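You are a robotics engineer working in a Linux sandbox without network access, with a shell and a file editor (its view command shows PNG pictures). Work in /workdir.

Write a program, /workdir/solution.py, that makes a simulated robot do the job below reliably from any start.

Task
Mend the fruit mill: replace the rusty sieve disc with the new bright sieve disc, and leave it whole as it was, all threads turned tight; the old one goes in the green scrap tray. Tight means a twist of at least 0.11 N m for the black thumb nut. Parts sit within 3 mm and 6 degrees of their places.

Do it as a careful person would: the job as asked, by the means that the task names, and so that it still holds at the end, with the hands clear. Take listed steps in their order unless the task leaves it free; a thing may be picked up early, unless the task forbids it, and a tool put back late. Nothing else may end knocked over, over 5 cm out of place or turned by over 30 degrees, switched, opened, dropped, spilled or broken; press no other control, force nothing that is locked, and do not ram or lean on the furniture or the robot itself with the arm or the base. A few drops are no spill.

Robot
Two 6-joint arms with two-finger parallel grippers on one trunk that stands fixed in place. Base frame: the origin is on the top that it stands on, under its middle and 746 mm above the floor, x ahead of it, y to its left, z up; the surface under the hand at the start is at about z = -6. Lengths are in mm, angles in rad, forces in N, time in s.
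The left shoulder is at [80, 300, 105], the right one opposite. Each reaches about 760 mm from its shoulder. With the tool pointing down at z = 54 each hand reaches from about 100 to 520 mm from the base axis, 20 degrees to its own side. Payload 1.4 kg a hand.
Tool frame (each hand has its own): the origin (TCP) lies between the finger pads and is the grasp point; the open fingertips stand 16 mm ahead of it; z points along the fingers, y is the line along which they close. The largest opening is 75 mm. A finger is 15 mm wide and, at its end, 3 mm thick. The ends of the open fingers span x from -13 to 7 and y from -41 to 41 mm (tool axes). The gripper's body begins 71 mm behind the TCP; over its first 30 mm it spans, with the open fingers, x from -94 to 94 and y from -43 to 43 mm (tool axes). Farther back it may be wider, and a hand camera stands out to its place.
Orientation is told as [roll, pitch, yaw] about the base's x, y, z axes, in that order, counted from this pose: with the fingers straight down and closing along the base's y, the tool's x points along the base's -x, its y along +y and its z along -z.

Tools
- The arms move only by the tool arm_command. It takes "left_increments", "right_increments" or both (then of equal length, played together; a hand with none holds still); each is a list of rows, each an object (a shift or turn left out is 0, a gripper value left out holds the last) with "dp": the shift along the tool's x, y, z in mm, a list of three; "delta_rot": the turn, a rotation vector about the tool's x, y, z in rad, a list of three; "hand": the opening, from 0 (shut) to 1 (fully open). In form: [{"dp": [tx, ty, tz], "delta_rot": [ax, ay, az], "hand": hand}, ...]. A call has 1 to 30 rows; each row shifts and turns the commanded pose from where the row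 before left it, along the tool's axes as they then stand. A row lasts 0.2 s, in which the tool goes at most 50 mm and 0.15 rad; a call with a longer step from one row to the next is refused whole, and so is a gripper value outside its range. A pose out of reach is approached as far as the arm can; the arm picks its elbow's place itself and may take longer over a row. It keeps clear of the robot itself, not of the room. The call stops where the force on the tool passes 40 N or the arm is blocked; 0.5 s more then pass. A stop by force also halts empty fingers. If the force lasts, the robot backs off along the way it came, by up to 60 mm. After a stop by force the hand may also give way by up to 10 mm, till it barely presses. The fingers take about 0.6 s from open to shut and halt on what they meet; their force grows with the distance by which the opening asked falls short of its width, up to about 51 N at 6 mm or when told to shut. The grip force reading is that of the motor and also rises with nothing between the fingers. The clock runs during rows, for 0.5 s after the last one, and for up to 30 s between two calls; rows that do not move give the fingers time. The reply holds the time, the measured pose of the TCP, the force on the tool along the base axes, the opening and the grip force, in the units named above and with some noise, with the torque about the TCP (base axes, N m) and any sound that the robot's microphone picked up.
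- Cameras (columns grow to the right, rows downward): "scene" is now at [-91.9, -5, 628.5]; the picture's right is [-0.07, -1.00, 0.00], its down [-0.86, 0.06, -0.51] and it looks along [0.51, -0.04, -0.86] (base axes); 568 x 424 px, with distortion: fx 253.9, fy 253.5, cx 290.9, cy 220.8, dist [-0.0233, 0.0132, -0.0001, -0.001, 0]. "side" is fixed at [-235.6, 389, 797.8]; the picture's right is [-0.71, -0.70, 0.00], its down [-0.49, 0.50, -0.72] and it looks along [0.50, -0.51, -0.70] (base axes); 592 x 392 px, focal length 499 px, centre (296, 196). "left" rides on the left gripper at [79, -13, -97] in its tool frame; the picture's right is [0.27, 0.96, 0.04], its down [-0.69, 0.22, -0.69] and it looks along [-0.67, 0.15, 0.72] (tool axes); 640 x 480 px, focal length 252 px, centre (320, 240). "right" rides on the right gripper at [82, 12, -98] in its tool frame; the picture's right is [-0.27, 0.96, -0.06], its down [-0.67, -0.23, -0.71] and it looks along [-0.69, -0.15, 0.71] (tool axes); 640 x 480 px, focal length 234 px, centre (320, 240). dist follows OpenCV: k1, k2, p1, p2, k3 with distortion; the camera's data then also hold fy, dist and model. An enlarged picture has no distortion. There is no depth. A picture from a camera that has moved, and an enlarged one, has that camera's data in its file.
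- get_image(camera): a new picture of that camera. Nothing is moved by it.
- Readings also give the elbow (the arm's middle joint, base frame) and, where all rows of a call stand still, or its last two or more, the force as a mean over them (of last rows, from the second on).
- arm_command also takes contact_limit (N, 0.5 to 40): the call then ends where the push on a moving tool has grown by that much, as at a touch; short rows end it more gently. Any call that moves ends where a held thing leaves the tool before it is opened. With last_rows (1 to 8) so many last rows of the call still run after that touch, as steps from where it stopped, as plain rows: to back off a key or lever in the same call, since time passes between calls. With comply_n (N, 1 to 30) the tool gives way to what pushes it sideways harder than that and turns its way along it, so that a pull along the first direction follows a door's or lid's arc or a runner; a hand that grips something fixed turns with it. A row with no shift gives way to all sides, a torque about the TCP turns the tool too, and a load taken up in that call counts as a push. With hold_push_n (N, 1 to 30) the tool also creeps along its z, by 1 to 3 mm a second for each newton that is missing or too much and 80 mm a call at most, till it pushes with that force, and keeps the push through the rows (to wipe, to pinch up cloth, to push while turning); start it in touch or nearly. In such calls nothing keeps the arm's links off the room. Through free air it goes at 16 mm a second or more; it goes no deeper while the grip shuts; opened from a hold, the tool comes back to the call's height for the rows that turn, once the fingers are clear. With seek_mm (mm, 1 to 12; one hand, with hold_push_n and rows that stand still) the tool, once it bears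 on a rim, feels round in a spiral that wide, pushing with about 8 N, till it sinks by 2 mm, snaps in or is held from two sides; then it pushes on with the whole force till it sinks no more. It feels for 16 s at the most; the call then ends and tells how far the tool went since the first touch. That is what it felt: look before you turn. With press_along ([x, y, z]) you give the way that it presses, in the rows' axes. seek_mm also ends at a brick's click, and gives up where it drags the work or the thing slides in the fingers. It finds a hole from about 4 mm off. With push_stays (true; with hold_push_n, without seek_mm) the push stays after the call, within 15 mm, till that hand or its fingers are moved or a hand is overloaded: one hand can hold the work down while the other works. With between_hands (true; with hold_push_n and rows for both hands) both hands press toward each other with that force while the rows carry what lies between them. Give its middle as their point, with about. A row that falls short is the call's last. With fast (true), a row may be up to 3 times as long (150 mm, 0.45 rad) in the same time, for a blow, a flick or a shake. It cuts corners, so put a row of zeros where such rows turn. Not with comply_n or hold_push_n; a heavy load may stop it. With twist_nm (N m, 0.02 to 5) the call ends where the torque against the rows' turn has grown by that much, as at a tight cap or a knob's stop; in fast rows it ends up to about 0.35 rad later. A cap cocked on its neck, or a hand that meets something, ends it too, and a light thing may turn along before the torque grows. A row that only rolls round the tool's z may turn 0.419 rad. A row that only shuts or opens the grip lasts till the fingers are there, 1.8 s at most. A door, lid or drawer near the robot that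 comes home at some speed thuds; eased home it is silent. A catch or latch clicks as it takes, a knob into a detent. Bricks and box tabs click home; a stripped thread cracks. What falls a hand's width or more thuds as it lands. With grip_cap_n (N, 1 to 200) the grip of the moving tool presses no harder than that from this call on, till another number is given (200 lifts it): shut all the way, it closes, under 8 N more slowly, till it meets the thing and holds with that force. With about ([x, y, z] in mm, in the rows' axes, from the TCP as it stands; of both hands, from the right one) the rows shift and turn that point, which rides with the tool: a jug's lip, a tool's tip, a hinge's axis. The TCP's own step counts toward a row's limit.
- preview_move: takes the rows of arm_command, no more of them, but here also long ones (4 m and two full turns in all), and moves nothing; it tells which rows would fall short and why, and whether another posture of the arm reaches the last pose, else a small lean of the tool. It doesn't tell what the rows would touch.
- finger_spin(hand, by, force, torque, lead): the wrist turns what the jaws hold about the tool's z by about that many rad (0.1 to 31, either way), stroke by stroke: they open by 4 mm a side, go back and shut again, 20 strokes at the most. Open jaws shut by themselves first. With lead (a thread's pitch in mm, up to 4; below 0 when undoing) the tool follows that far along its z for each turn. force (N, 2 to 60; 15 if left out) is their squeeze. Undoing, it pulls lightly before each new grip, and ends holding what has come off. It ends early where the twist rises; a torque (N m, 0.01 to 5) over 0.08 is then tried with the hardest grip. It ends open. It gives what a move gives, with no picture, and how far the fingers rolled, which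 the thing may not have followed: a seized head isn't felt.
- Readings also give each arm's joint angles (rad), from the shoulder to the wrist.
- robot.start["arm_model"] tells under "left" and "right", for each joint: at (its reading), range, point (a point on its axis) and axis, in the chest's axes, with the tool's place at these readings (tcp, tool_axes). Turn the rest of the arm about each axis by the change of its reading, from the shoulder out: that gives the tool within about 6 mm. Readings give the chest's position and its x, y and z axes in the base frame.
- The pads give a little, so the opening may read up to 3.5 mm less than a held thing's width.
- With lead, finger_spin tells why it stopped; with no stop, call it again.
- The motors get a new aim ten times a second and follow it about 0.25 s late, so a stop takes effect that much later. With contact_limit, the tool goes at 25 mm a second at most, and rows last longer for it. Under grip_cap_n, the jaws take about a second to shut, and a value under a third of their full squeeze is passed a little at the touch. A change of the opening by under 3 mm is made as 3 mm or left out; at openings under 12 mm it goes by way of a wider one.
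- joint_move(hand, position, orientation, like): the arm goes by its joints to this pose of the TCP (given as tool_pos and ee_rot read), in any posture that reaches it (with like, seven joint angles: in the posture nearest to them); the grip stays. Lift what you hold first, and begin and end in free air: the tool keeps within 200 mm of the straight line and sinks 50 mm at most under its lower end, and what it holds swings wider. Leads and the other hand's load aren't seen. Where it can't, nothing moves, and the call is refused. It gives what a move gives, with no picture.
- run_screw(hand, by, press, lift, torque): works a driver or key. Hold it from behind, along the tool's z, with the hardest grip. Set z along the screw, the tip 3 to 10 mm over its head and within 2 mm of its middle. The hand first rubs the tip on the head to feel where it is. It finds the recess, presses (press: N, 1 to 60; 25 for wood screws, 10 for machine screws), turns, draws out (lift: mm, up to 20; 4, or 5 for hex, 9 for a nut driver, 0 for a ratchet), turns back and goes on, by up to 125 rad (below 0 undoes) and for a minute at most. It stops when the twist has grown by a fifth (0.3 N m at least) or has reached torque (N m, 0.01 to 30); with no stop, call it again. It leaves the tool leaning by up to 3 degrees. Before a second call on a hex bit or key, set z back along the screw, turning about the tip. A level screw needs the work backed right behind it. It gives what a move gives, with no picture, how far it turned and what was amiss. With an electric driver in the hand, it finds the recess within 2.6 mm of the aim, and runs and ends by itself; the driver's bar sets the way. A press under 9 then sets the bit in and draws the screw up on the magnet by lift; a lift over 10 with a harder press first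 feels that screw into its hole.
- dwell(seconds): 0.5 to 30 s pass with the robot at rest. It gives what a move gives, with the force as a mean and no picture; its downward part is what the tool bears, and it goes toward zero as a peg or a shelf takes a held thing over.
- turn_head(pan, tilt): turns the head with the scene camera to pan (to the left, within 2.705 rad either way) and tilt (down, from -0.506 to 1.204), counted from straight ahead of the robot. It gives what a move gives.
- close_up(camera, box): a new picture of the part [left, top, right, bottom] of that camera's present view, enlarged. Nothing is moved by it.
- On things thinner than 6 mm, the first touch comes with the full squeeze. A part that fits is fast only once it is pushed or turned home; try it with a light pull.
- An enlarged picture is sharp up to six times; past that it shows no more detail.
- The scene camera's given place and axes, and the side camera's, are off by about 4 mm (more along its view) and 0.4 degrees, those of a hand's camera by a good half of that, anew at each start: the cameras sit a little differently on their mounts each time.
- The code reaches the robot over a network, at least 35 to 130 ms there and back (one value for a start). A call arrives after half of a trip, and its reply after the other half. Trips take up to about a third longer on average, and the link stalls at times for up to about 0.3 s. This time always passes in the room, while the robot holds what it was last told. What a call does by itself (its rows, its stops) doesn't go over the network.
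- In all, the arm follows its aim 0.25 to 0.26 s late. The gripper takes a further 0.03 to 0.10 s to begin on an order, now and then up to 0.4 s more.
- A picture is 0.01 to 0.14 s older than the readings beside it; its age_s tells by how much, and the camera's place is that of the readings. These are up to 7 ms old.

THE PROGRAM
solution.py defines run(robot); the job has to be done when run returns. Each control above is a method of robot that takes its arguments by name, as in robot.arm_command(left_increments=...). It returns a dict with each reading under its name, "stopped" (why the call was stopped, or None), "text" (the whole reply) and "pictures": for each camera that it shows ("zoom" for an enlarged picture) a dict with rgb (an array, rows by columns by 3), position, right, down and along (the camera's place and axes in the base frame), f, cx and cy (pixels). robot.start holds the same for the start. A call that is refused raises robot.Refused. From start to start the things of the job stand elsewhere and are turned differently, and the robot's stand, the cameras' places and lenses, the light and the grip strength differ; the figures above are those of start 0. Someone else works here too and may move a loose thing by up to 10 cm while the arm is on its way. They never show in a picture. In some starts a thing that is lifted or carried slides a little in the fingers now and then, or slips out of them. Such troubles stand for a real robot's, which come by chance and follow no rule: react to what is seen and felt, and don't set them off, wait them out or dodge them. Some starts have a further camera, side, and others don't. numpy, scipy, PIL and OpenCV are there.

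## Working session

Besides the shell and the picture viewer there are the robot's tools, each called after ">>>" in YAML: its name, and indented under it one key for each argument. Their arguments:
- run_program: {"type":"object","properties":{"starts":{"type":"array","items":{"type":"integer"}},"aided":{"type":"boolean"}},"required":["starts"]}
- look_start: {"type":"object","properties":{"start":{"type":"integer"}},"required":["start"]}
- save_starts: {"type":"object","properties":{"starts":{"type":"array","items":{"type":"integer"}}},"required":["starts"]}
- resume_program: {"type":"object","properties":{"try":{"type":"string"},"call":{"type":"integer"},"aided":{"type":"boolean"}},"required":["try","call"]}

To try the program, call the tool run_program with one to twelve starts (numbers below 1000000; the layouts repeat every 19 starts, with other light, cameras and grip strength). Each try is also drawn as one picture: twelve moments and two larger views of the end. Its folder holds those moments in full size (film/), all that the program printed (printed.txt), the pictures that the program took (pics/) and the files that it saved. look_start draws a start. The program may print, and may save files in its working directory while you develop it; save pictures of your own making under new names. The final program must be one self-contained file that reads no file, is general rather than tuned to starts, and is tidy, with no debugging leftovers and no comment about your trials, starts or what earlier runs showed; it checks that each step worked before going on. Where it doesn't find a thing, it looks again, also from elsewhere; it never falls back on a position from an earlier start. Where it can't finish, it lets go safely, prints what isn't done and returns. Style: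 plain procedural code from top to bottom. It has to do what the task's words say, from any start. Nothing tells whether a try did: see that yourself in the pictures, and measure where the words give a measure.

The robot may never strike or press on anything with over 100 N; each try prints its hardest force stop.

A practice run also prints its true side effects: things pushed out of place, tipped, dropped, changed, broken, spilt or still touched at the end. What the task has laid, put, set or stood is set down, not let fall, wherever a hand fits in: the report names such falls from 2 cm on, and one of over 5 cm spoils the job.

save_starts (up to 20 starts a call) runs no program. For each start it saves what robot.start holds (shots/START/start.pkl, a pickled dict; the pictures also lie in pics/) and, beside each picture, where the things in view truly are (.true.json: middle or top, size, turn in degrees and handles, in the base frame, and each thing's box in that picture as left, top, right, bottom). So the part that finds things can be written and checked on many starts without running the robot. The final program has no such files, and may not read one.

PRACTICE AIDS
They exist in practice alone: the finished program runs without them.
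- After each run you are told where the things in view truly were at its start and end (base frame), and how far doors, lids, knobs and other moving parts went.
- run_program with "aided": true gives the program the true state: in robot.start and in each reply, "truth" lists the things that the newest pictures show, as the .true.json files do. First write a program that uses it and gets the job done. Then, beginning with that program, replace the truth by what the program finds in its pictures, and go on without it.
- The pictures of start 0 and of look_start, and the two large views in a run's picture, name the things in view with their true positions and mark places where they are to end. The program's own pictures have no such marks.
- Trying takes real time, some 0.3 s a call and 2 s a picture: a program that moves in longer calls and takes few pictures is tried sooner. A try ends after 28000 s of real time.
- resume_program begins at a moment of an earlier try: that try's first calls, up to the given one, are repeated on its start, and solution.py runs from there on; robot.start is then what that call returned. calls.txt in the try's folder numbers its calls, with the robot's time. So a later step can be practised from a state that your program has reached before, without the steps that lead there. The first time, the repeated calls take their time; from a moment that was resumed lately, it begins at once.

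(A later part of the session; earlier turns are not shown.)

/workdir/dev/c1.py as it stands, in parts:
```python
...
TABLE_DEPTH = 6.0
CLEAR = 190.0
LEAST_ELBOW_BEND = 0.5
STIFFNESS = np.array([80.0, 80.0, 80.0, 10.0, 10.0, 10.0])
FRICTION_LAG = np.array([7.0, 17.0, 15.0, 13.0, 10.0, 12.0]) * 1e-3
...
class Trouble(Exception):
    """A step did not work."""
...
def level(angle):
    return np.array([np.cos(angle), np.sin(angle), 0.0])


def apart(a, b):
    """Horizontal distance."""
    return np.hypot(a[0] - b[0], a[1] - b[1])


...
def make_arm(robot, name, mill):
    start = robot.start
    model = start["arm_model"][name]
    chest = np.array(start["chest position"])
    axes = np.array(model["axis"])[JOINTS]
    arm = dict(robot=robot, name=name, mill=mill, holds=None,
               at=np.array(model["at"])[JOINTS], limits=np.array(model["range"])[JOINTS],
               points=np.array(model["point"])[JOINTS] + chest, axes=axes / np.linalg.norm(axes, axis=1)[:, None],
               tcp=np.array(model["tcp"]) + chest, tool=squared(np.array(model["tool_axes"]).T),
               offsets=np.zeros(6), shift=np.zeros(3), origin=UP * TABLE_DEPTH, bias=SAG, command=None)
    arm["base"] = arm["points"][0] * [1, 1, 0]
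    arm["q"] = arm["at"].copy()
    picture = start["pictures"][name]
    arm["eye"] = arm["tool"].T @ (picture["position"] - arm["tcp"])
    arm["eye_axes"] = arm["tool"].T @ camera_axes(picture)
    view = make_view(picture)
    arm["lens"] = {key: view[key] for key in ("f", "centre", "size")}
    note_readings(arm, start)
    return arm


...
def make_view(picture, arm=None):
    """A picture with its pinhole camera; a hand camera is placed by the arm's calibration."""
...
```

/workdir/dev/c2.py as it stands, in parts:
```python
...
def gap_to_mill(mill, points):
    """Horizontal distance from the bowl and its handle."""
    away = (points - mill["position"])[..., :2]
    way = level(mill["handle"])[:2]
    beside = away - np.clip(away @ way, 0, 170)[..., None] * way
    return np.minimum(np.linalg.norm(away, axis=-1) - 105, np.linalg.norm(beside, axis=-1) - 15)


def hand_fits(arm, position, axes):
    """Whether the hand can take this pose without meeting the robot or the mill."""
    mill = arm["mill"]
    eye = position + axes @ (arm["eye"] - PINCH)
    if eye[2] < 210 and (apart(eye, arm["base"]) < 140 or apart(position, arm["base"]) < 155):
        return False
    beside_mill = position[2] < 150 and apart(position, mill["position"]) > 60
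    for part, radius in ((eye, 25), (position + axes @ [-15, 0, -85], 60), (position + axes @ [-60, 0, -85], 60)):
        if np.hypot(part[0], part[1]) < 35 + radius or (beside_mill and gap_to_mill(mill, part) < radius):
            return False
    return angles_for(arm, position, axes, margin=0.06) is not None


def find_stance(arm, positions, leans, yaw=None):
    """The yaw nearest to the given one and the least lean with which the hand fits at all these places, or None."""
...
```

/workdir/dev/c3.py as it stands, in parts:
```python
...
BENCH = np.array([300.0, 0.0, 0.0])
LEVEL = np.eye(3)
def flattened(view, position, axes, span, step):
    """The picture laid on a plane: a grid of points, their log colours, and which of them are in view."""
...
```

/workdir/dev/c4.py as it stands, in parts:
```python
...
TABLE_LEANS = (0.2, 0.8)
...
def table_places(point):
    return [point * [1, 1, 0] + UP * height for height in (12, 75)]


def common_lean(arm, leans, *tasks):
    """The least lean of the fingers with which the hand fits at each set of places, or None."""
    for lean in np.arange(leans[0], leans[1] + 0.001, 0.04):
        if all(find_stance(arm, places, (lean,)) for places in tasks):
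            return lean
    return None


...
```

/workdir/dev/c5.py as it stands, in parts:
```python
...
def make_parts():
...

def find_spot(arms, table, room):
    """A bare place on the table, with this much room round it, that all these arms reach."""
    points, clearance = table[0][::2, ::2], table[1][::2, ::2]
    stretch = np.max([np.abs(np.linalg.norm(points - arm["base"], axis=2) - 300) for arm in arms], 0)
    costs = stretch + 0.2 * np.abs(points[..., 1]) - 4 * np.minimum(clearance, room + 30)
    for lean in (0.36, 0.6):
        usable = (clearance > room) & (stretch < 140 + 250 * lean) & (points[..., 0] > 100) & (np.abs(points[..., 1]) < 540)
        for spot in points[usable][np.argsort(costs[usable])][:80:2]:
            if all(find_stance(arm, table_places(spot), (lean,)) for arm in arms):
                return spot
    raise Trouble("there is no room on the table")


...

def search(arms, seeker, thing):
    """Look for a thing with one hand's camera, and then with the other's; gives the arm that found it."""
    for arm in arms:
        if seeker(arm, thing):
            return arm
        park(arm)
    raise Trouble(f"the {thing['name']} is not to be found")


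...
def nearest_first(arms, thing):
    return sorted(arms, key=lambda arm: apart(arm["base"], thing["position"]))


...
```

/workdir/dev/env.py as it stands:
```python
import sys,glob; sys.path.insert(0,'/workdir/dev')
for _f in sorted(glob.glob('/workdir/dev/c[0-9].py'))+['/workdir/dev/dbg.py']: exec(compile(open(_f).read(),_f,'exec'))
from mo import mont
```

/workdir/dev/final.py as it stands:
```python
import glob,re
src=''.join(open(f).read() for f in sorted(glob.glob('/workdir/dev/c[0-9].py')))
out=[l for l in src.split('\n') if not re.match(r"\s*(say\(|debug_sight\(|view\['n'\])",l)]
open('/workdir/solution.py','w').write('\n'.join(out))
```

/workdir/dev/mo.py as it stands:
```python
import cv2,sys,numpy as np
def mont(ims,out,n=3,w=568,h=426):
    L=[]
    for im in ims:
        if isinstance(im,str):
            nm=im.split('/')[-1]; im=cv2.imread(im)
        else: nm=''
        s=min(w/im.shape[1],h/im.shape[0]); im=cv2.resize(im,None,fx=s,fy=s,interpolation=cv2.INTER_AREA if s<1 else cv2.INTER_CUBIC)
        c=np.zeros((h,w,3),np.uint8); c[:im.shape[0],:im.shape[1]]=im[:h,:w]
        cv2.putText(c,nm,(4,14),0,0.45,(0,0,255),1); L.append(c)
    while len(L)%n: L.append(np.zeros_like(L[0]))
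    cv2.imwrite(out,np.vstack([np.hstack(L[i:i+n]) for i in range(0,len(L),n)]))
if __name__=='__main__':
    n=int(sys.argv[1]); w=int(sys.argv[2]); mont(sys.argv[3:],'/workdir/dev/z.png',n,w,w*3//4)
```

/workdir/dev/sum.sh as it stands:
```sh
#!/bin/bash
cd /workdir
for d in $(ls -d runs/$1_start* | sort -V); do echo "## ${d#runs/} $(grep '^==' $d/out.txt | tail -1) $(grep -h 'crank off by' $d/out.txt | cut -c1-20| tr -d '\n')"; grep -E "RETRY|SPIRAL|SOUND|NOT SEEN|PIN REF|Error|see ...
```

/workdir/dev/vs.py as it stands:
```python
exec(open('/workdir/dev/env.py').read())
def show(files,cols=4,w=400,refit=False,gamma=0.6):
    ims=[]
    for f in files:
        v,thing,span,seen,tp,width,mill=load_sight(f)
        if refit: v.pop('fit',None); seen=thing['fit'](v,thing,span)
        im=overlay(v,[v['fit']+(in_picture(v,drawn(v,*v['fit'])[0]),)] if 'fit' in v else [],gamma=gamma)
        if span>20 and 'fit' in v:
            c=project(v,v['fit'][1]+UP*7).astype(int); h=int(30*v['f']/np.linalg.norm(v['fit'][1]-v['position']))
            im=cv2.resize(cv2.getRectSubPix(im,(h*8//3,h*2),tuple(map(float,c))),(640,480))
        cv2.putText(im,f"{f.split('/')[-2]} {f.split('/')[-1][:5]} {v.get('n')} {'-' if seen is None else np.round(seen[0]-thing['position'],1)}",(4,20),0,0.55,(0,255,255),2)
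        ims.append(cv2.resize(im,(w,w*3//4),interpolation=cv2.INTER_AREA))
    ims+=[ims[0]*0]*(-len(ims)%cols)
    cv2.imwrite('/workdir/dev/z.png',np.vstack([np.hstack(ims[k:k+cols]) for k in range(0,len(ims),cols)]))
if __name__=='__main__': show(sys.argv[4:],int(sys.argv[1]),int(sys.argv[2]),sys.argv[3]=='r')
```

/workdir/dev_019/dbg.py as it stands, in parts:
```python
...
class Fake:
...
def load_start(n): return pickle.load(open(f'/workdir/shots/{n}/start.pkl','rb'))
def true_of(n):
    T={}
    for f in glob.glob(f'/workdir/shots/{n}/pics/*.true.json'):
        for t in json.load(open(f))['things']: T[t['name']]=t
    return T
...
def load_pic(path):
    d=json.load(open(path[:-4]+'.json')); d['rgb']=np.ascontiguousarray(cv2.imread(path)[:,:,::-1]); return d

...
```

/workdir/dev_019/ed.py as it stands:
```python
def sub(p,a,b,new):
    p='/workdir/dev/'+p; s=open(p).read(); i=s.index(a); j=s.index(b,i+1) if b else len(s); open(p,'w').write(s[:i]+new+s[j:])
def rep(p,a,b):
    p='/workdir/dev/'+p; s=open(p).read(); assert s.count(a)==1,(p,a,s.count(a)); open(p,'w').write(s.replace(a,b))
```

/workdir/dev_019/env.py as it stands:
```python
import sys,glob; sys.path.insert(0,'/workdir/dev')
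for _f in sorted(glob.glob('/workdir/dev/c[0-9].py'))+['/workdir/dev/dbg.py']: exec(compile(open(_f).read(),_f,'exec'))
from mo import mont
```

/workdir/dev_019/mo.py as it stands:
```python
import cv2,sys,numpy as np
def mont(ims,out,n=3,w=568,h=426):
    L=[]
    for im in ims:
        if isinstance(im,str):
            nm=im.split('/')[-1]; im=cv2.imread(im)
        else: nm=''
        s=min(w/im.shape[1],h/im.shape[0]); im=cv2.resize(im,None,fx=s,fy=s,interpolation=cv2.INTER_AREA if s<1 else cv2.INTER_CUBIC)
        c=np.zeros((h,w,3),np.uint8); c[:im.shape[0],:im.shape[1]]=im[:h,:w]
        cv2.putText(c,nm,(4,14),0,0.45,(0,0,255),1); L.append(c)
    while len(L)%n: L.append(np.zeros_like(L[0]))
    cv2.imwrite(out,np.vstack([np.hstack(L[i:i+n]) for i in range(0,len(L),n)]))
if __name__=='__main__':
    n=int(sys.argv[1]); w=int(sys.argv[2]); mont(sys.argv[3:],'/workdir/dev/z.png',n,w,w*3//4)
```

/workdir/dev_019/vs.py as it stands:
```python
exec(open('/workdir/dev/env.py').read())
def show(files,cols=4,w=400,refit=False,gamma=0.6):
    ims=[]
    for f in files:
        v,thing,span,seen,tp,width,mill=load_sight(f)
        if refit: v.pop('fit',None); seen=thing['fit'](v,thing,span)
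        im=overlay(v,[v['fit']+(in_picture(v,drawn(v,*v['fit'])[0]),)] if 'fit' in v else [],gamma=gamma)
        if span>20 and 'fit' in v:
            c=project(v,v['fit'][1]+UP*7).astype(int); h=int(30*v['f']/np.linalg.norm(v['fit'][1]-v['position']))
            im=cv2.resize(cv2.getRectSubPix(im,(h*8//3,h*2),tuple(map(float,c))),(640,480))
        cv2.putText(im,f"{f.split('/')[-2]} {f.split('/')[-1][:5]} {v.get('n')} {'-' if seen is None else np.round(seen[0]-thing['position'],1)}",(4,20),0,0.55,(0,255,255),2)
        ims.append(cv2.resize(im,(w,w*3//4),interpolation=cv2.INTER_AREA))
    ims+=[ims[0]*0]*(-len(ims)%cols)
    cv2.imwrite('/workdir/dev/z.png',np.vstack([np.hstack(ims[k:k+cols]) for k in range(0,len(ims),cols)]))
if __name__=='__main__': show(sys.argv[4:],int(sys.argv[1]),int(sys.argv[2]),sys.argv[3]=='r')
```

```bash
cd /workdir; python3 dev/final.py; cp solution.py dev/final_v1.py.txt; dev/sum.sh 021; f(){ sed 's/  */ /g' | cut -c1-130; }; echo; grep -B32 "RETRY" runs/021_start105/out.txt | grep -vE "sight#" | f; echo; grep -B18 -A8 "RETRY" runs/021_start110/out.txt | f; echo;  grep -B4 -A3 "RETRY" runs/021_start109/out.txt runs/021_start112/out.txt runs/021_start102/out.txt -h | f
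```

```text
## 021_start98 == end 490 1075.1   crank off by -1.06
## 021_start102 == end 524 1139.5   crank off by -0.08
      1 RETRY the right arm was stopped: stopped in row 6 (right hand): the held thing left the tool; the commanded pose is now the measured one 
      1  SPIRAL -5.9 [-0.78 0. -5.95]
## 021_start105 == end 497 1012.5   crank off by -0.57
      1  SPIRAL -5.3 [-0.87 -0.64 -5.35]
      1  SPIRAL -5.0 [-1.66 -0.3 -5.06]
      1  SPIRAL -5.5 [-0.41 0.6 -5.5 ]
      1 RETRY the nut does not go onto the post 
## 021_start106 == end 468 1027.9   crank off by -0.24
## 021_start107 == end 501 1076.2   crank off by -0.31
      1  SPIRAL -5.6 [-0.01 0.33 -5.65]
## 021_start108 == end 470 997.5   crank off by -0.00
## 021_start109 == end 504 1064.4   crank off by -0.32
      1 RETRY the nut is not where it was 
## 021_start110 == end 491 1013.2   crank off by -0.17
      1 RETRY the rusty disc sticks on the post 
## 021_start111 == end 509 1089.8   crank off by 0.096
      1  SPIRAL -5.1 [ 0.8 1.6 -5.15]
## 021_start112 == end 500 1039.1   crank off by -0.16
      1 RETRY the bright disc is not where it was 
## 021_start113 == end 535 1164.0   crank off by -0.55
      1  SPIRAL -14.7 [ -2.16 -1.18 -14.73]

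 held [ 0.94 -0.16 12.53] 0.174 -0.002
 mill (153, 87) [ 2. -0.64 -0.6 ]
 settled 0 [0.08 0.18 1.07] [-0. -4. -1. -1. -0. 0.] -6
 held [ 0.54 -0.19 12.98] 0.164 -0.0
 mill (169, 105) [-0.28 1.38 1.26]
 settled 0 [ 0.16 -0.21 -0.84] [ 0. -4. -3. -0. -0. 1.] -11
 over post 
 lowered -5.3 [-0.48 -0.8 -5.31]
 SPIRAL -5.3 [-0.87 -0.64 -5.35]
 held [ 0.72 -0.15 12.75] 0.166 -0.002
 mill (174, 107) [ 0.59 -0.44 -0.16]
 settled 0 [-0.07 -0.21 0.56] [-1. -4. -2. -1. -2. -0.] 0
 held [ 0.48 -0.17 13.01] 0.161 -0.002
 mill (174, 106) [-0.2 0.06 -0.18]
 settled 0 [-0.16 -0.08 0.13] [-0. -4. -2. -1. -1. -0.] 1
 over post 
 lowered -5.3 [-0.96 -0.88 -5.3 ]
 SPIRAL -5.0 [-1.66 -0.3 -5.06]
 held [ 0.4 -0.21 13.04] 0.159 0.001
 mill (177, 108) [-0.32 -0.19 -0.26]
 settled 1 [0.73 0.53 0.42] [ 0. -4. -12. 2. -2. -2.] -11
 held [ 0.39 -0.21 13.06] 0.159 0.001
 mill (177, 107) [-0.18 0.47 0.7 ]
 settled 0 [0.61 0.07 0.51] [ 0. -4. -11. 2. -3. -2.] -14
 over post 
 lowered -5.7 [ 0.38 -0.2 -5.73]
 SPIRAL -5.5 [-0.41 0.6 -5.5 ]
RETRY the nut does not go onto the post 

 settled 0 [-0.23 -0.28 0.13] [ 0. -4. -3. -1. -0. -1.] 2
 mill (191, 110) [ 0.7 -0.75 0.6 ]
 sight#210 rusty disc span5 (125, 136, 0) (([ 0. , 0.01, -0.03]), ([ 0.1, -0.1, 0. ]))
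 on post [ 0. 0.01 -0.03]
 settled 0 [-0.93 -0. -0.82] [-1. -4. -4. -0. -1. -1.] -6
 shut rusty disc t444.4 p[359.55 -54.23 47.8 ] lag[-3 -6 -2 -4 -3 -2] F[-0.7, -0.3, -0.4] T[0.02, -0.02, -0.04] w20.8 g57.9
 up 78 [-0.14 -0.68 -8.67]
 up 99 [-0.01 -0.15 -8.39]
 up 121 [ 0.08 0.15 -8.99]
 up 142 [-0.58 0.27 -9.01]
 up 151 [ 0.3 -0.41 -9.8 ]
 up 151 [-0.03 -0.73 -8.7 ]
 up 151 [-0.41 -0.75 -7.61]
 up 151 [-0.21 -1.04 -7.71]
 up 151 [ 0.51 -0.9 -6.61]
 up 151 [ 0.21 -0.61 -6.51]
 up 151 [ 0.11 -0.61 -6.31]
 up 151 [ 0.3 -0.6 -6.1]
RETRY the rusty disc sticks on the post 
 up 151 [-0.41 -0.11 -2.01]
 sight#228 rusty disc span10 (106, 114, 0) (([-0.59, 0.71, -0.31]), ([-0. , -0.1, 0. ]))
 held [ 2.63 -0.07 8.97] 0.361 -0.001
 mill (135, 75) [-0.16 -0.17 -0.43]
tray 0.008267995 [ 396. -332. 14.]
tray 0.22996962 [ 400. -332. 14.]
tray 3.5527137e-16 [-60. -64. 14.]
tray 0.69439393 [ 400. -328. 14.]

 crank off by -0.32341473309331914
== put_nut_back 335 704.7
 sight#338 nut span115 (82, 90, 90) (([ 0.64, -0.37, -7.18]), ([0. , 0.1, 0. ]))
 sight#342 nut span40 (3, 90, 90) NONE
RETRY the nut is not where it was 
 sight#349 nut span115 (77, 90, 90) (([-63.7 , 52.28, -6.26]), ([0., 0., 0.]))
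 sight#353 nut span40 (68, 90, 90) (([0.48, 1.43, 0.98]), ([-0. , 0.1, 0. ]))
 settled 0 [ 0.72 -0.58 0.83] [ 1. -4. -2. -1. 0. 0.] 0
--
 sight#263 bright disc span115 (129, 136, 0) (([ 2.54, -0.42, -3.2 ]), ([-0.1, 0.1, 0. ]))
 sight#267 bright disc span40 (129, 143, 0) (([0.12, 1.85, 0.92]), ([ 0.2, 0.2, -0. ]))
 settled 0 [0.38 0.37 1.55] [-0. -4. 0. -3. -1. -2.] -8
 sight#270 bright disc span12 (33, 79, 10) NONE
RETRY the bright disc is not where it was 
 sight#277 bright disc span115 (130, 143, 0) (([-72.43, -37.51, -3.11]), ([-0.1, 0.1, 0. ]))
 sight#281 bright disc span40 (129, 138, 0) (([-2.19, 3.11, 1.6 ]), ([ 0.2, -0.1, -0. ]))
 settled 0 [-0.08 0.99 1.58] [-1. -4. 0. -2. -1. -1.] 3
--
 sight#279 bright disc span5 (109, 114, 0) (([-0.45, -2.77, -0.41]), ([0.1, 0.2, 0. ]))
 settled 0 [-0.73 0.61 -1.71] [ 0. -4. -4. 1. -2. -2.] 1
 shut bright disc t611.8 p[441.7 57.14 13.05] lag[ 0 -1 -12 9 0 -2] F[3.2, 2.0, 0.7] T[0.01, 0.01, -0.05] w19.8 g56.8
STOP stopped in row 6 (right hand): the held thing left the tool; the commanded pose is now the measured one ["right joints allow 
RETRY the right arm was stopped: stopped in row 6 (right hand): the held thing left the tool; the commanded pose is now the measur
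 sight#290 bright disc span115 (128, 134, 0) (([ 0.89, -2.87, -1.13]), ([-0. , -0.2, 0. ]))
 sight#294 bright disc span40 (126, 134, 0) (([ 47.19, -19.5 , 1.96]), ([ 0.2, -0.2, 0. ]))
 settled 0 [0.79 0.16 2.36] [-0. -4. 4. -2. -2. -1.] 1
```

View /workdir/runs/021_start113/film.png

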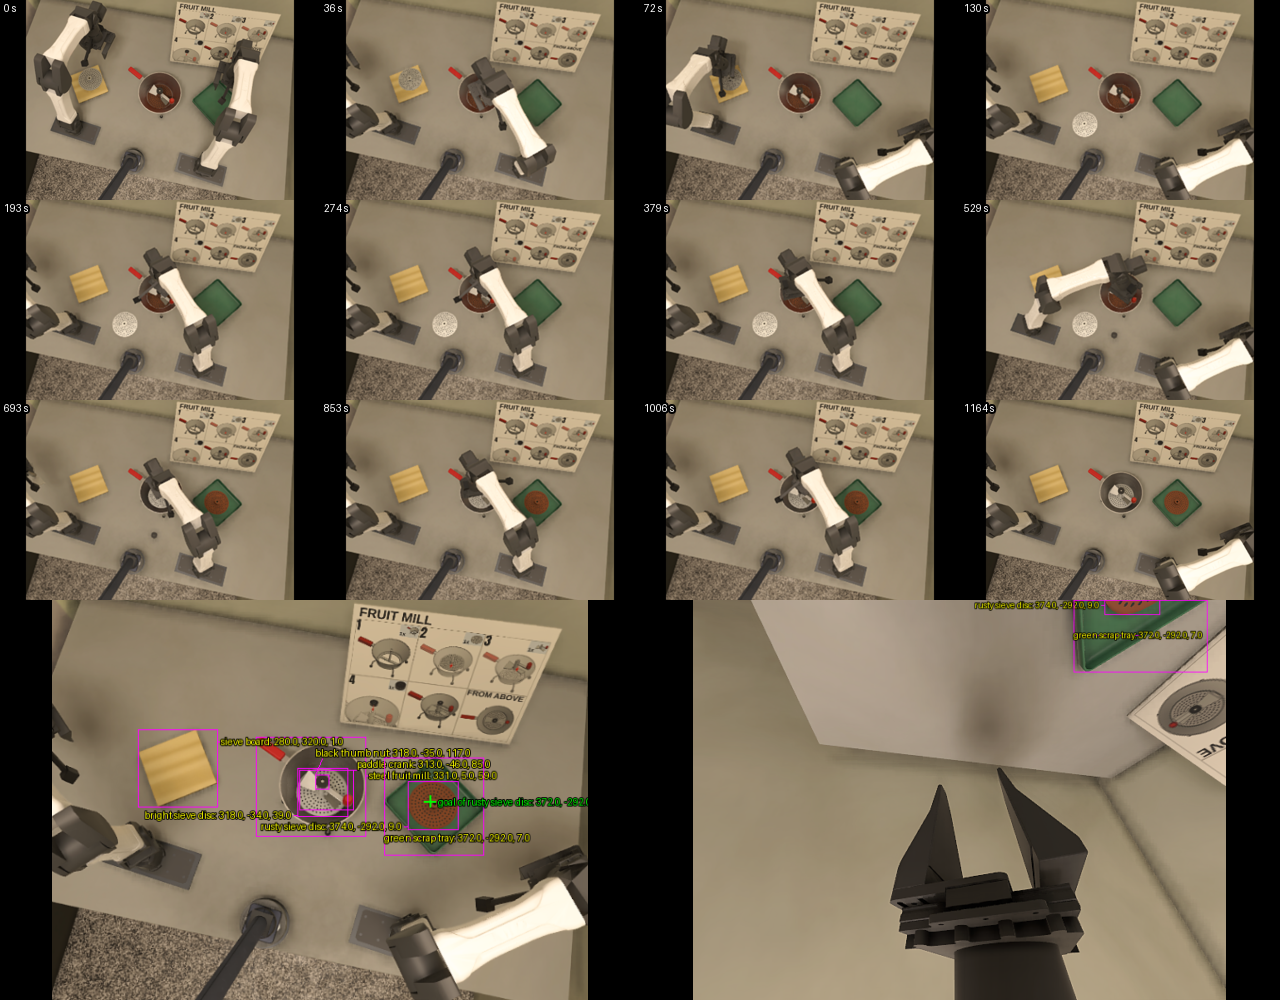

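```bash
cd /workdir; grep -h spots runs/021_start1{02,09,12}/out.txt; cat > dev/t19.py <<'E'
exec(open('/workdir/dev/env.py').read())
import re,time
say=lambda *a:None
old,new,crank,nt=make_parts()
for d in sorted(glob.glob('runs/021_start*'))+['runs/020_start%d'%k for k in(0,1,5,9)]+['runs/019_start%d'%k for k in(2,4,6,8)]:
    n=int(d.split('start')[1])%19; s=load_start(n); T=true_of(n)
    mill=dict(position=np.array(T['black thumb nut']['centre'])*[1,1,0],handle=np.radians(T['steel fruit mill']['yaw'])+np.pi)
    arms={h:make_arm(Fake(s),h,mill) for h in('left','right')}
    l=[x for x in open(d+'/out.txt') if x.startswith('spots')][0]; a,b=[np.array(x.split(),float) for x in re.findall(r'\[(.*?)\]',l)]; turner=arms[l.split()[-1]]
    other=[x for x in arms.values() if x is not turner][0]
    out=[]
    for spot,arm,oth,r in((a,arms['right'],arms['left'],58),(b,turner,other,15)):
        t=''
        for k in range(12):
            p=spot+level(k*np.pi/6)*85
            if gap_to_mill(mill,p)<r-12 or np.hypot(*p[:2])<45+r or min(apart(p,x['base']) for x in arms.values())<70+r: t+=' '; continue
            L=common_lean(arm,TABLE_LEANS,table_places(p))
            t+=str(int(L*10+.01)) if L else ('o' if common_lean(oth,TABLE_LEANS,table_places(p)) else 'X')
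        out.append(t)
    print(n,mill['position'][:2],a[:2],b[:2],turner['name'],out,flush=True)
E
time python3 dev/t19.py
```

```text
spots [436.  56.   0.] [ 380. -424.    0.] right
spots [404.  64.   0.] [ 340. -408.    0.] right
spots [132. -88.   0.] [108.  88.   0.] left
7 [258. -38.] [436.  56.] [ 380. -424.] right ['566542   224', '222222222222']
10 [304.  -8.] [140.  96.] [140. -40.] right [' 222222  4  ', '  X22XX2226X']
11 [185. -17.] [396.   0.] [ 332. -176.] right ['33322   2222', '2224XX222222']
12 [236. -27.] [428.  56.] [116.  96.] right ['566542   224', 'XX22222XXX  ']
13 [254. -27.] [132.  96.] [ 108. -120.] right ['   2222     ', 'X  X872oooo8']
14 [205. -26.] [404.  64.] [ 340. -408.] right ['455432  8223', '222222222222']
15 [351. -56.] [172.   0.] [ 204. -136.] right ['   222 222  ', '   8222oo22X']
16 [329. -33.] [156.  88.] [148. -56.] right [' 222222 22  ', ' X822X72222X']
17 [292.  42.] [132. -88.] [108.  88.] left ['   2   2oo22', 'XX2oo26 X2XX']
18 [315. -29.] [140.  80.] [132. -64.] right [' 22222   2  ', ' XX27X82222X']
3 [260.  38.] [ 132. -104.] [108. 112.] left ['      2o o22', ' Xoooo28X8X ']
0 [ 355. -144.] [148. -80.] [132.  48.] right ['   22  2o26 ', '722222X 422X']
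1 [243.   7.] [452.  24.] [116. -96.] left ['56554   2224', 'X  XXX22222o']
5 [307. -30.] [148.  96.] [140. -40.] right [' 222222 23  ', '  X22XX2228 ']
9 [242.  48.] [132. -96.] [340. 200.] left ['      22oo22', '2222228X X62']
2 [275. -49.] [132.  88.] [108. -88.] right ['  6222   o  ', '  X2X 62oo2X']
4 [306.  19.] [140. -96.] [132.  56.] left ['   2  22oo22', ' X2222X 62X ']
6 [324.  42.] [156. -88.] [348. 224.] left ['7  22 22o222', '22222228X X2']
8 [322. -68.] [156.   0.] [ 164. -136.] right ['   22   22  ', '  X6222ooo2X']
real	0m21.679s
user	0m21.692s
sys	0m0.092s
```

```bash
cd /workdir; ls runs/021_start98/pics | head -8 | tr '\n' ' '; python3 - <<'E'
exec(open('/workdir/dev/ed.py').read())
sub('c5.py','def find_spot','def search','''def find_spot(arms, thing):
    """A bare place on the table for a thing, which all these arms reach, well away from the mill and the trunk."""
    mill, room = arms[0]["mill"], max(thing["radius"] + 12, 36)
    points, clearance = (grid[::2, ::2] for grid in bare_table(fixed_view(arms[0]["robot"], "scene"), mill))
    stretch = np.max([np.abs(np.linalg.norm(points - arm["base"], axis=2) - 310) for arm in arms], 0)
    open_air = np.minimum(gap_to_mill(mill, points), np.linalg.norm(points, axis=2) - 50)
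    costs = stretch + 0.1 * np.abs(points[..., 1]) - 3 * np.minimum(clearance, room + 20) - 1.5 * np.minimum(open_air, 210 - 1.5 * room)
    for lean in (0.36, 0.6):
        usable = (clearance > room) & (stretch < 130 + 250 * lean) & (points[..., 0] > 100) & (np.abs(points[..., 1]) < 500)
        for spot in points[usable][np.argsort(costs[usable])][:240:3]:
            if all(find_stance(arm, table_places(spot), (lean,)) for arm in arms):
                say('spot', thing['name'], spot)
                return spot
    raise Trouble("there is no room on the table")


''')
rep('c2.py','''    for part, radius in ((eye, 25), (position + axes @ [-15, 0, -85], 60), (position + axes @ [-60, 0, -85], 60)):
        if np.hypot(part[0], part[1]) < 35 + radius or (beside_mill and gap_to_mill(mill, part) < radius):
            return False''','''    for part, radius in ((eye, 10), (position + axes @ [-15, 0, -85], 43), (position + axes @ [-60, 0, -85], 43)):
        gap = min(np.hypot(part[0], part[1]) - 35, gap_to_mill(mill, part) if beside_mill else np.inf)
        if gap < radius + arm["berth"]:
            return False''')
rep('c1.py','mill=mill, holds=None,','mill=mill, holds=None, berth=WIDE_BERTH,')
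rep('c1.py','CLEAR = 190.0\n','CLEAR = 190.0\nWIDE_BERTH, NARROW_BERTH = 17.0, 2.0\n')
E
cat > dev/t19.py <<'E'
exec(open('/workdir/dev/env.py').read())
import re,time
say=lambda *a:None
old,new,crank,nt=make_parts(); ims=[]; _bt=bare_table
for d in sorted(glob.glob('runs/021_start*'))+['runs/020_start%d'%k for k in(0,1,5,9)]+['runs/019_start%d'%k for k in(2,4,6,8)]:
    n=int(d.split('start')[1])%19; s=load_start(n); T=true_of(n)
    mill=dict(position=np.array(T['black thumb nut']['centre'])*[1,1,0],handle=np.radians(T['steel fruit mill']['yaw'])+np.pi)
    arms={h:make_arm(Fake(s),h,mill) for h in('left','right')}
    f=[x for x in sorted(glob.glob(d+'/pics/*_scene.png')) if '/000' not in x][0]; v=make_view({k:np.array(x) if isinstance(x,list) else x for k,x in load_pic(f).items()})
    fixed_view=lambda *a:v; bare_table=_bt
    turner,other=nearest_first(list(arms.values()),mill)
    a=find_spot(list(arms.values()),new); tb=_bt(v,mill)
    bare_table=lambda *x:(tb[0],np.minimum(tb[1],np.linalg.norm(tb[0]-a,axis=2)-66))
    b=find_spot([turner],nt)
    im=np.ascontiguousarray((np.exp(flattened(v,BENCH,LEVEL,680,4.0)[1])-10).clip(0,255).astype(np.uint8)[:,:,::-1]); im[tb[1]==0]//=2
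    for p,r,col in((a,58,(0,0,255)),(b,15,(255,0,0))): cv2.circle(im,tuple(((p-BENCH)[:2]/4+170).astype(int).tolist()),int(r/4),col,2)
    ims.append(im[:,70:270])
    out=[]
    for spot,arm,oth,r in((a,arms['right'],arms['left'],58),(b,turner,other,15)):
        t=''; arm['berth']=oth['berth']=NARROW_BERTH
        for k in range(12):
            p=spot+level(k*np.pi/6)*85
            if gap_to_mill(mill,p)<r-12 or np.hypot(*p[:2])<45+r or (p[0]<100+r and abs(abs(p[1])-300)<100+r): t+=' '; continue
            L=common_lean(arm,TABLE_LEANS,table_places(p))
            t+=str(int(L*10+.01)) if L else ('o' if common_lean(oth,TABLE_LEANS,table_places(p)) else 'X')
        out.append(t)
    print(n,mill['position'][:2],a[:2],b[:2],turner['name'],out,flush=True)
ims+=[ims[0]*0]*2
cv2.imwrite('/workdir/dev/z.png',np.vstack([np.hstack(ims[k:k+7]) for k in(0,7,14)]))
E
time python3 dev/t19.py
```

```text
000_left.json 000_left.png 000_right.json 000_right.png 000_scene.json 000_scene.png 000_side.json 000_side.png 7 [258. -38.] [444.  48.] [ 348. -416.] right ['566542   224', '222222222222']
10 [304.  -8.] [140.  96.] [ 356. -400.] right [' 22  22  2  ', '222222222222']
11 [185. -17.] [396.   0.] [ 348. -192.] right ['33322   2222', '222222222222']
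12 [236. -27.] [108. 104.] [ 348. -456.] right ['      2     ', '222222222222']
13 [254. -27.] [124. 104.] [ 332. -448.] right ['  2   2     ', '222222222222']
14 [205. -26.] [364. 112.] [ 356. -392.] right ['4565432  223', '222222222222']
15 [351. -56.] [164.   0.] [ 284. -448.] right ['   22   22  ', '222222222222']
16 [329. -33.] [148.  80.] [ 404. -432.] right [' 22  2  22  ', '222222222222']
17 [292.  42.] [132. -88.] [332. 408.] left ['   2   2  22', '222222222222']
18 [315. -29.] [140.  72.] [ 332. -456.] right [' 22  2   2  ', '222222222222']
3 [260.  38.] [ 124. -104.] [332. 456.] left ['      2   22', '222222222222']
0 [ 355. -144.] [148. -64.] [ 308. -488.] right ['  222  22 2 ', '222222222222']
1 [243.   7.] [452.  16.] [284. 496.] left ['55543   2224', '222222222222']
5 [307. -30.] [140.  88.] [ 228. -424.] right [' 22  22  2  ', '2222XXX22222']
9 [242.  48.] [124. -96.] [372. 280.] left ['      22  22', '222222222222']
2 [275. -49.] [140.  80.] [ 148. -496.] right ['     2      ', '222XXX222222']
4 [306.  19.] [140. -96.] [292. 448.] left ['   2  22  22', '222222222222']
6 [324.  42.] [148. -72.] [372. 304.] left ['   22  2  22', '222222222222']
8 [322. -68.] [156.   8.] [ 340. -432.] right ['   22   22  ', '222222222222']
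real	0m26.392s
user	0m26.413s
sys	0m0.224s
```

View /workdir/dev/z.png

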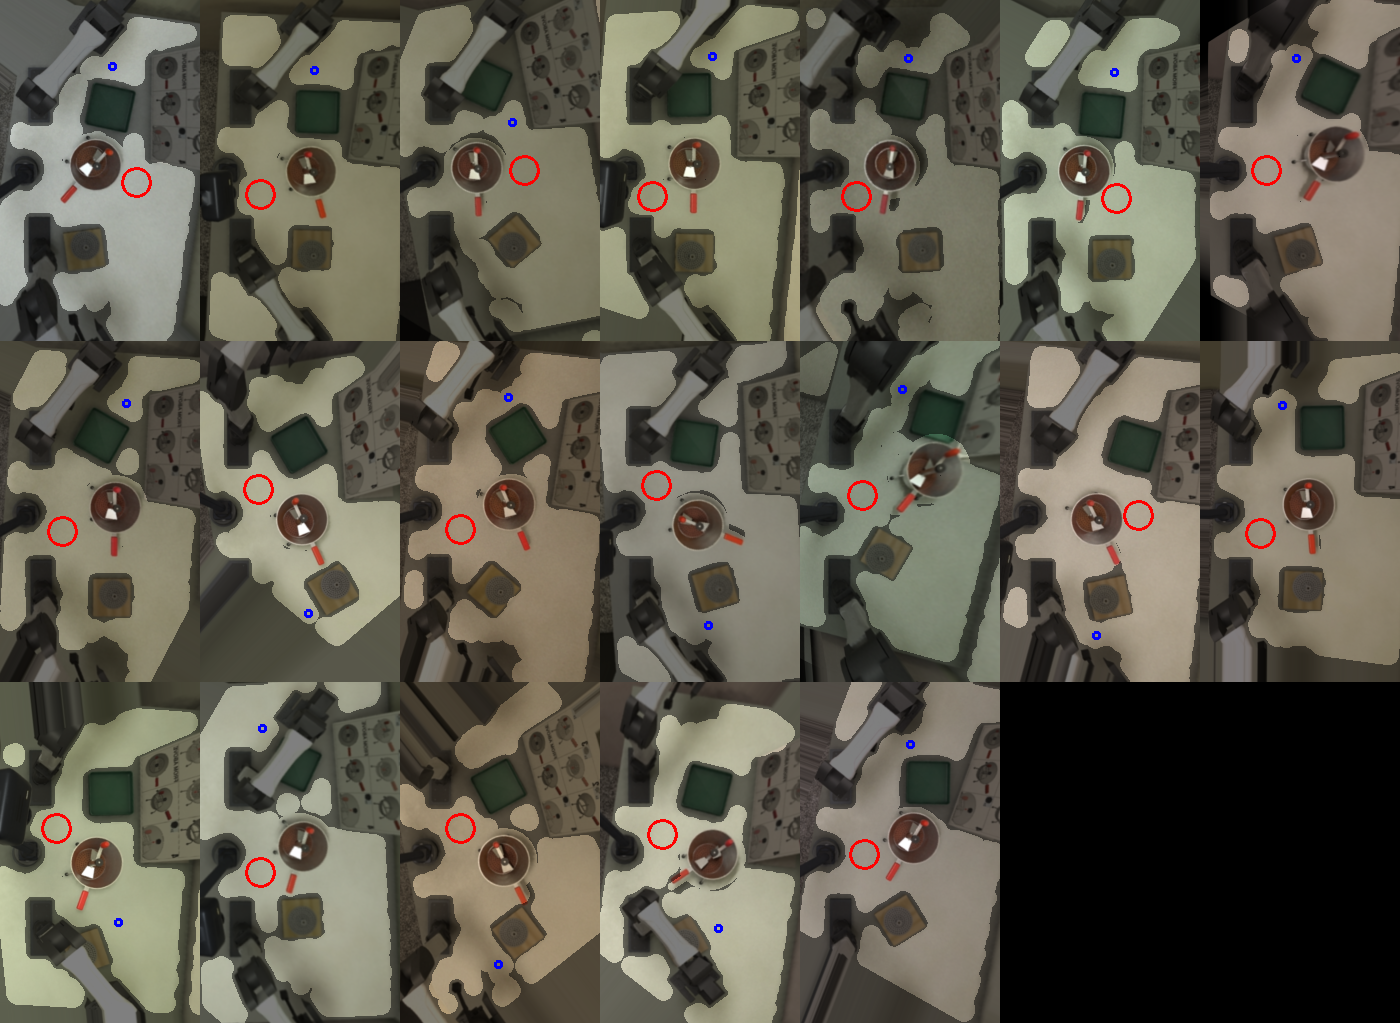

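```bash
cd /workdir; cat > dev/t20.py <<'E'
import glob,re
for d in sorted(glob.glob('runs/02[01]_start*')):
    out=[];name=None;held=None
    for l in open(d+'/out.txt'):
        m=re.match(r'\s+sight#\d+ (\w+)',l)
        if m: name=m[1]
        if l.startswith('   held'): held=re.sub(r'\s+',' ',l[8:].strip())
        if l.startswith('  lowered'):
            v=[float(x) for x in re.findall(r'-?\d+\.?\d*',l)]
            out.append(f"{name[0]}({v[1]:.1f},{v[2]:.1f},{v[0]:.0f})")
    print(d[5:],' '.join(out),held)
E
python3 dev/t20.py; f=$(grep -B3 "lowered" runs/021_start105/out.txt >/dev/null; ls runs/021_start105/s*_nut.pkl | tail -9 | head -8); python3 dev/vs.py 4 400 n $f
```

```text
020_start0 b(-0.5,-0.4,-19) c(1.1,-0.3,-30) n(0.2,-0.7,-10) [ 1.67 -0.14 8.08] 0.202 -0.006
020_start1 b(-0.7,-0.2,-18) c(0.2,0.4,-18) n(0.2,0.1,-9) [2.25 0.26 7.46] 0.214 0.008
020_start11  [2.3 0.08 9.52] 0.362 -0.003
020_start14  [ 3.85 -0.01 9.45] 0.373 -0.005
020_start3  [1.9 0.01 8.93] 0.367 0.0
020_start5 b(-0.5,-0.0,-19) c(-0.1,0.2,-22) n(0.7,-0.1,-6) n(-0.2,1.6,-10) [ 1.45 -0.04 8.69] 0.192 -0.003
020_start7  [4.1 0.01 9.72] 0.362 -0.003
020_start9 b(-0.7,-0.0,-20) c(0.3,-1.2,-17) n(0.1,0.1,-10) [2.27 0.15 7.14] 0.216 -0.002
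021_start102 b(-0.5,-0.2,-18) c(0.3,-0.5,-22) n(-0.7,-0.4,-6) n(0.2,0.6,-10) [ 2.16 -0.57 8.56] 0.212 0.019
021_start105 b(-0.4,-0.2,-22) c(0.2,-0.5,-21) n(-0.5,-0.8,-5) n(-1.0,-0.9,-5) n(0.4,-0.2,-6) n(-0.7,0.9,-10) [ 0.29 -0.21 13.11] 0.155 -0.003
021_start106 b(-0.1,0.0,-16) c(-0.0,0.4,-19) n(0.2,0.9,-10) [ 2.06 -0.28 8.15] 0.219 0.008
021_start107 b(-0.7,-0.1,-18) c(0.9,-0.9,-20) n(0.1,-0.0,-6) n(-1.4,1.0,-10) [-0.15 -0.31 8.75] 0.198 -0.002
021_start108 b(-0.5,0.1,-20) c(0.8,-0.7,-20) n(-0.5,0.1,-10) [ 0.54 -0.15 7.35] 0.195 -0.002
021_start109 b(-0.3,0.2,-18) c(0.2,-0.4,-18) n(-0.1,1.2,-10) [ 1.5 -0.29 8.33] 0.205 0.01
021_start110 b(0.1,-0.3,-18) c(0.5,-0.6,-24) n(0.0,0.3,-10) [ 1.75 -0.11 9.09] 0.201 -0.008
021_start111 b(-0.3,-0.1,-20) c(0.8,-0.2,-23) n(1.6,0.9,-5) n(-0.8,0.7,-10) [ 1.5 -0.14 7.66] 0.2 -0.012
021_start112 b(-0.5,-0.2,-19) c(0.4,-0.4,-17) n(0.3,-0.5,-10) [1.71 0.16 8.18] 0.203 0.007
021_start113 b(-0.2,0.8,-19) c(1.8,-2.4,-6) n(-0.5,0.8,-10) [ 1.07 -0.12 7.42] 0.218 -0.003
021_start98 b(-0.2,0.0,-22) c(-0.2,-0.1,-18) n(-0.1,-0.3,-10) [ 1.54 -0.01 8.91] 0.199 0.009
```

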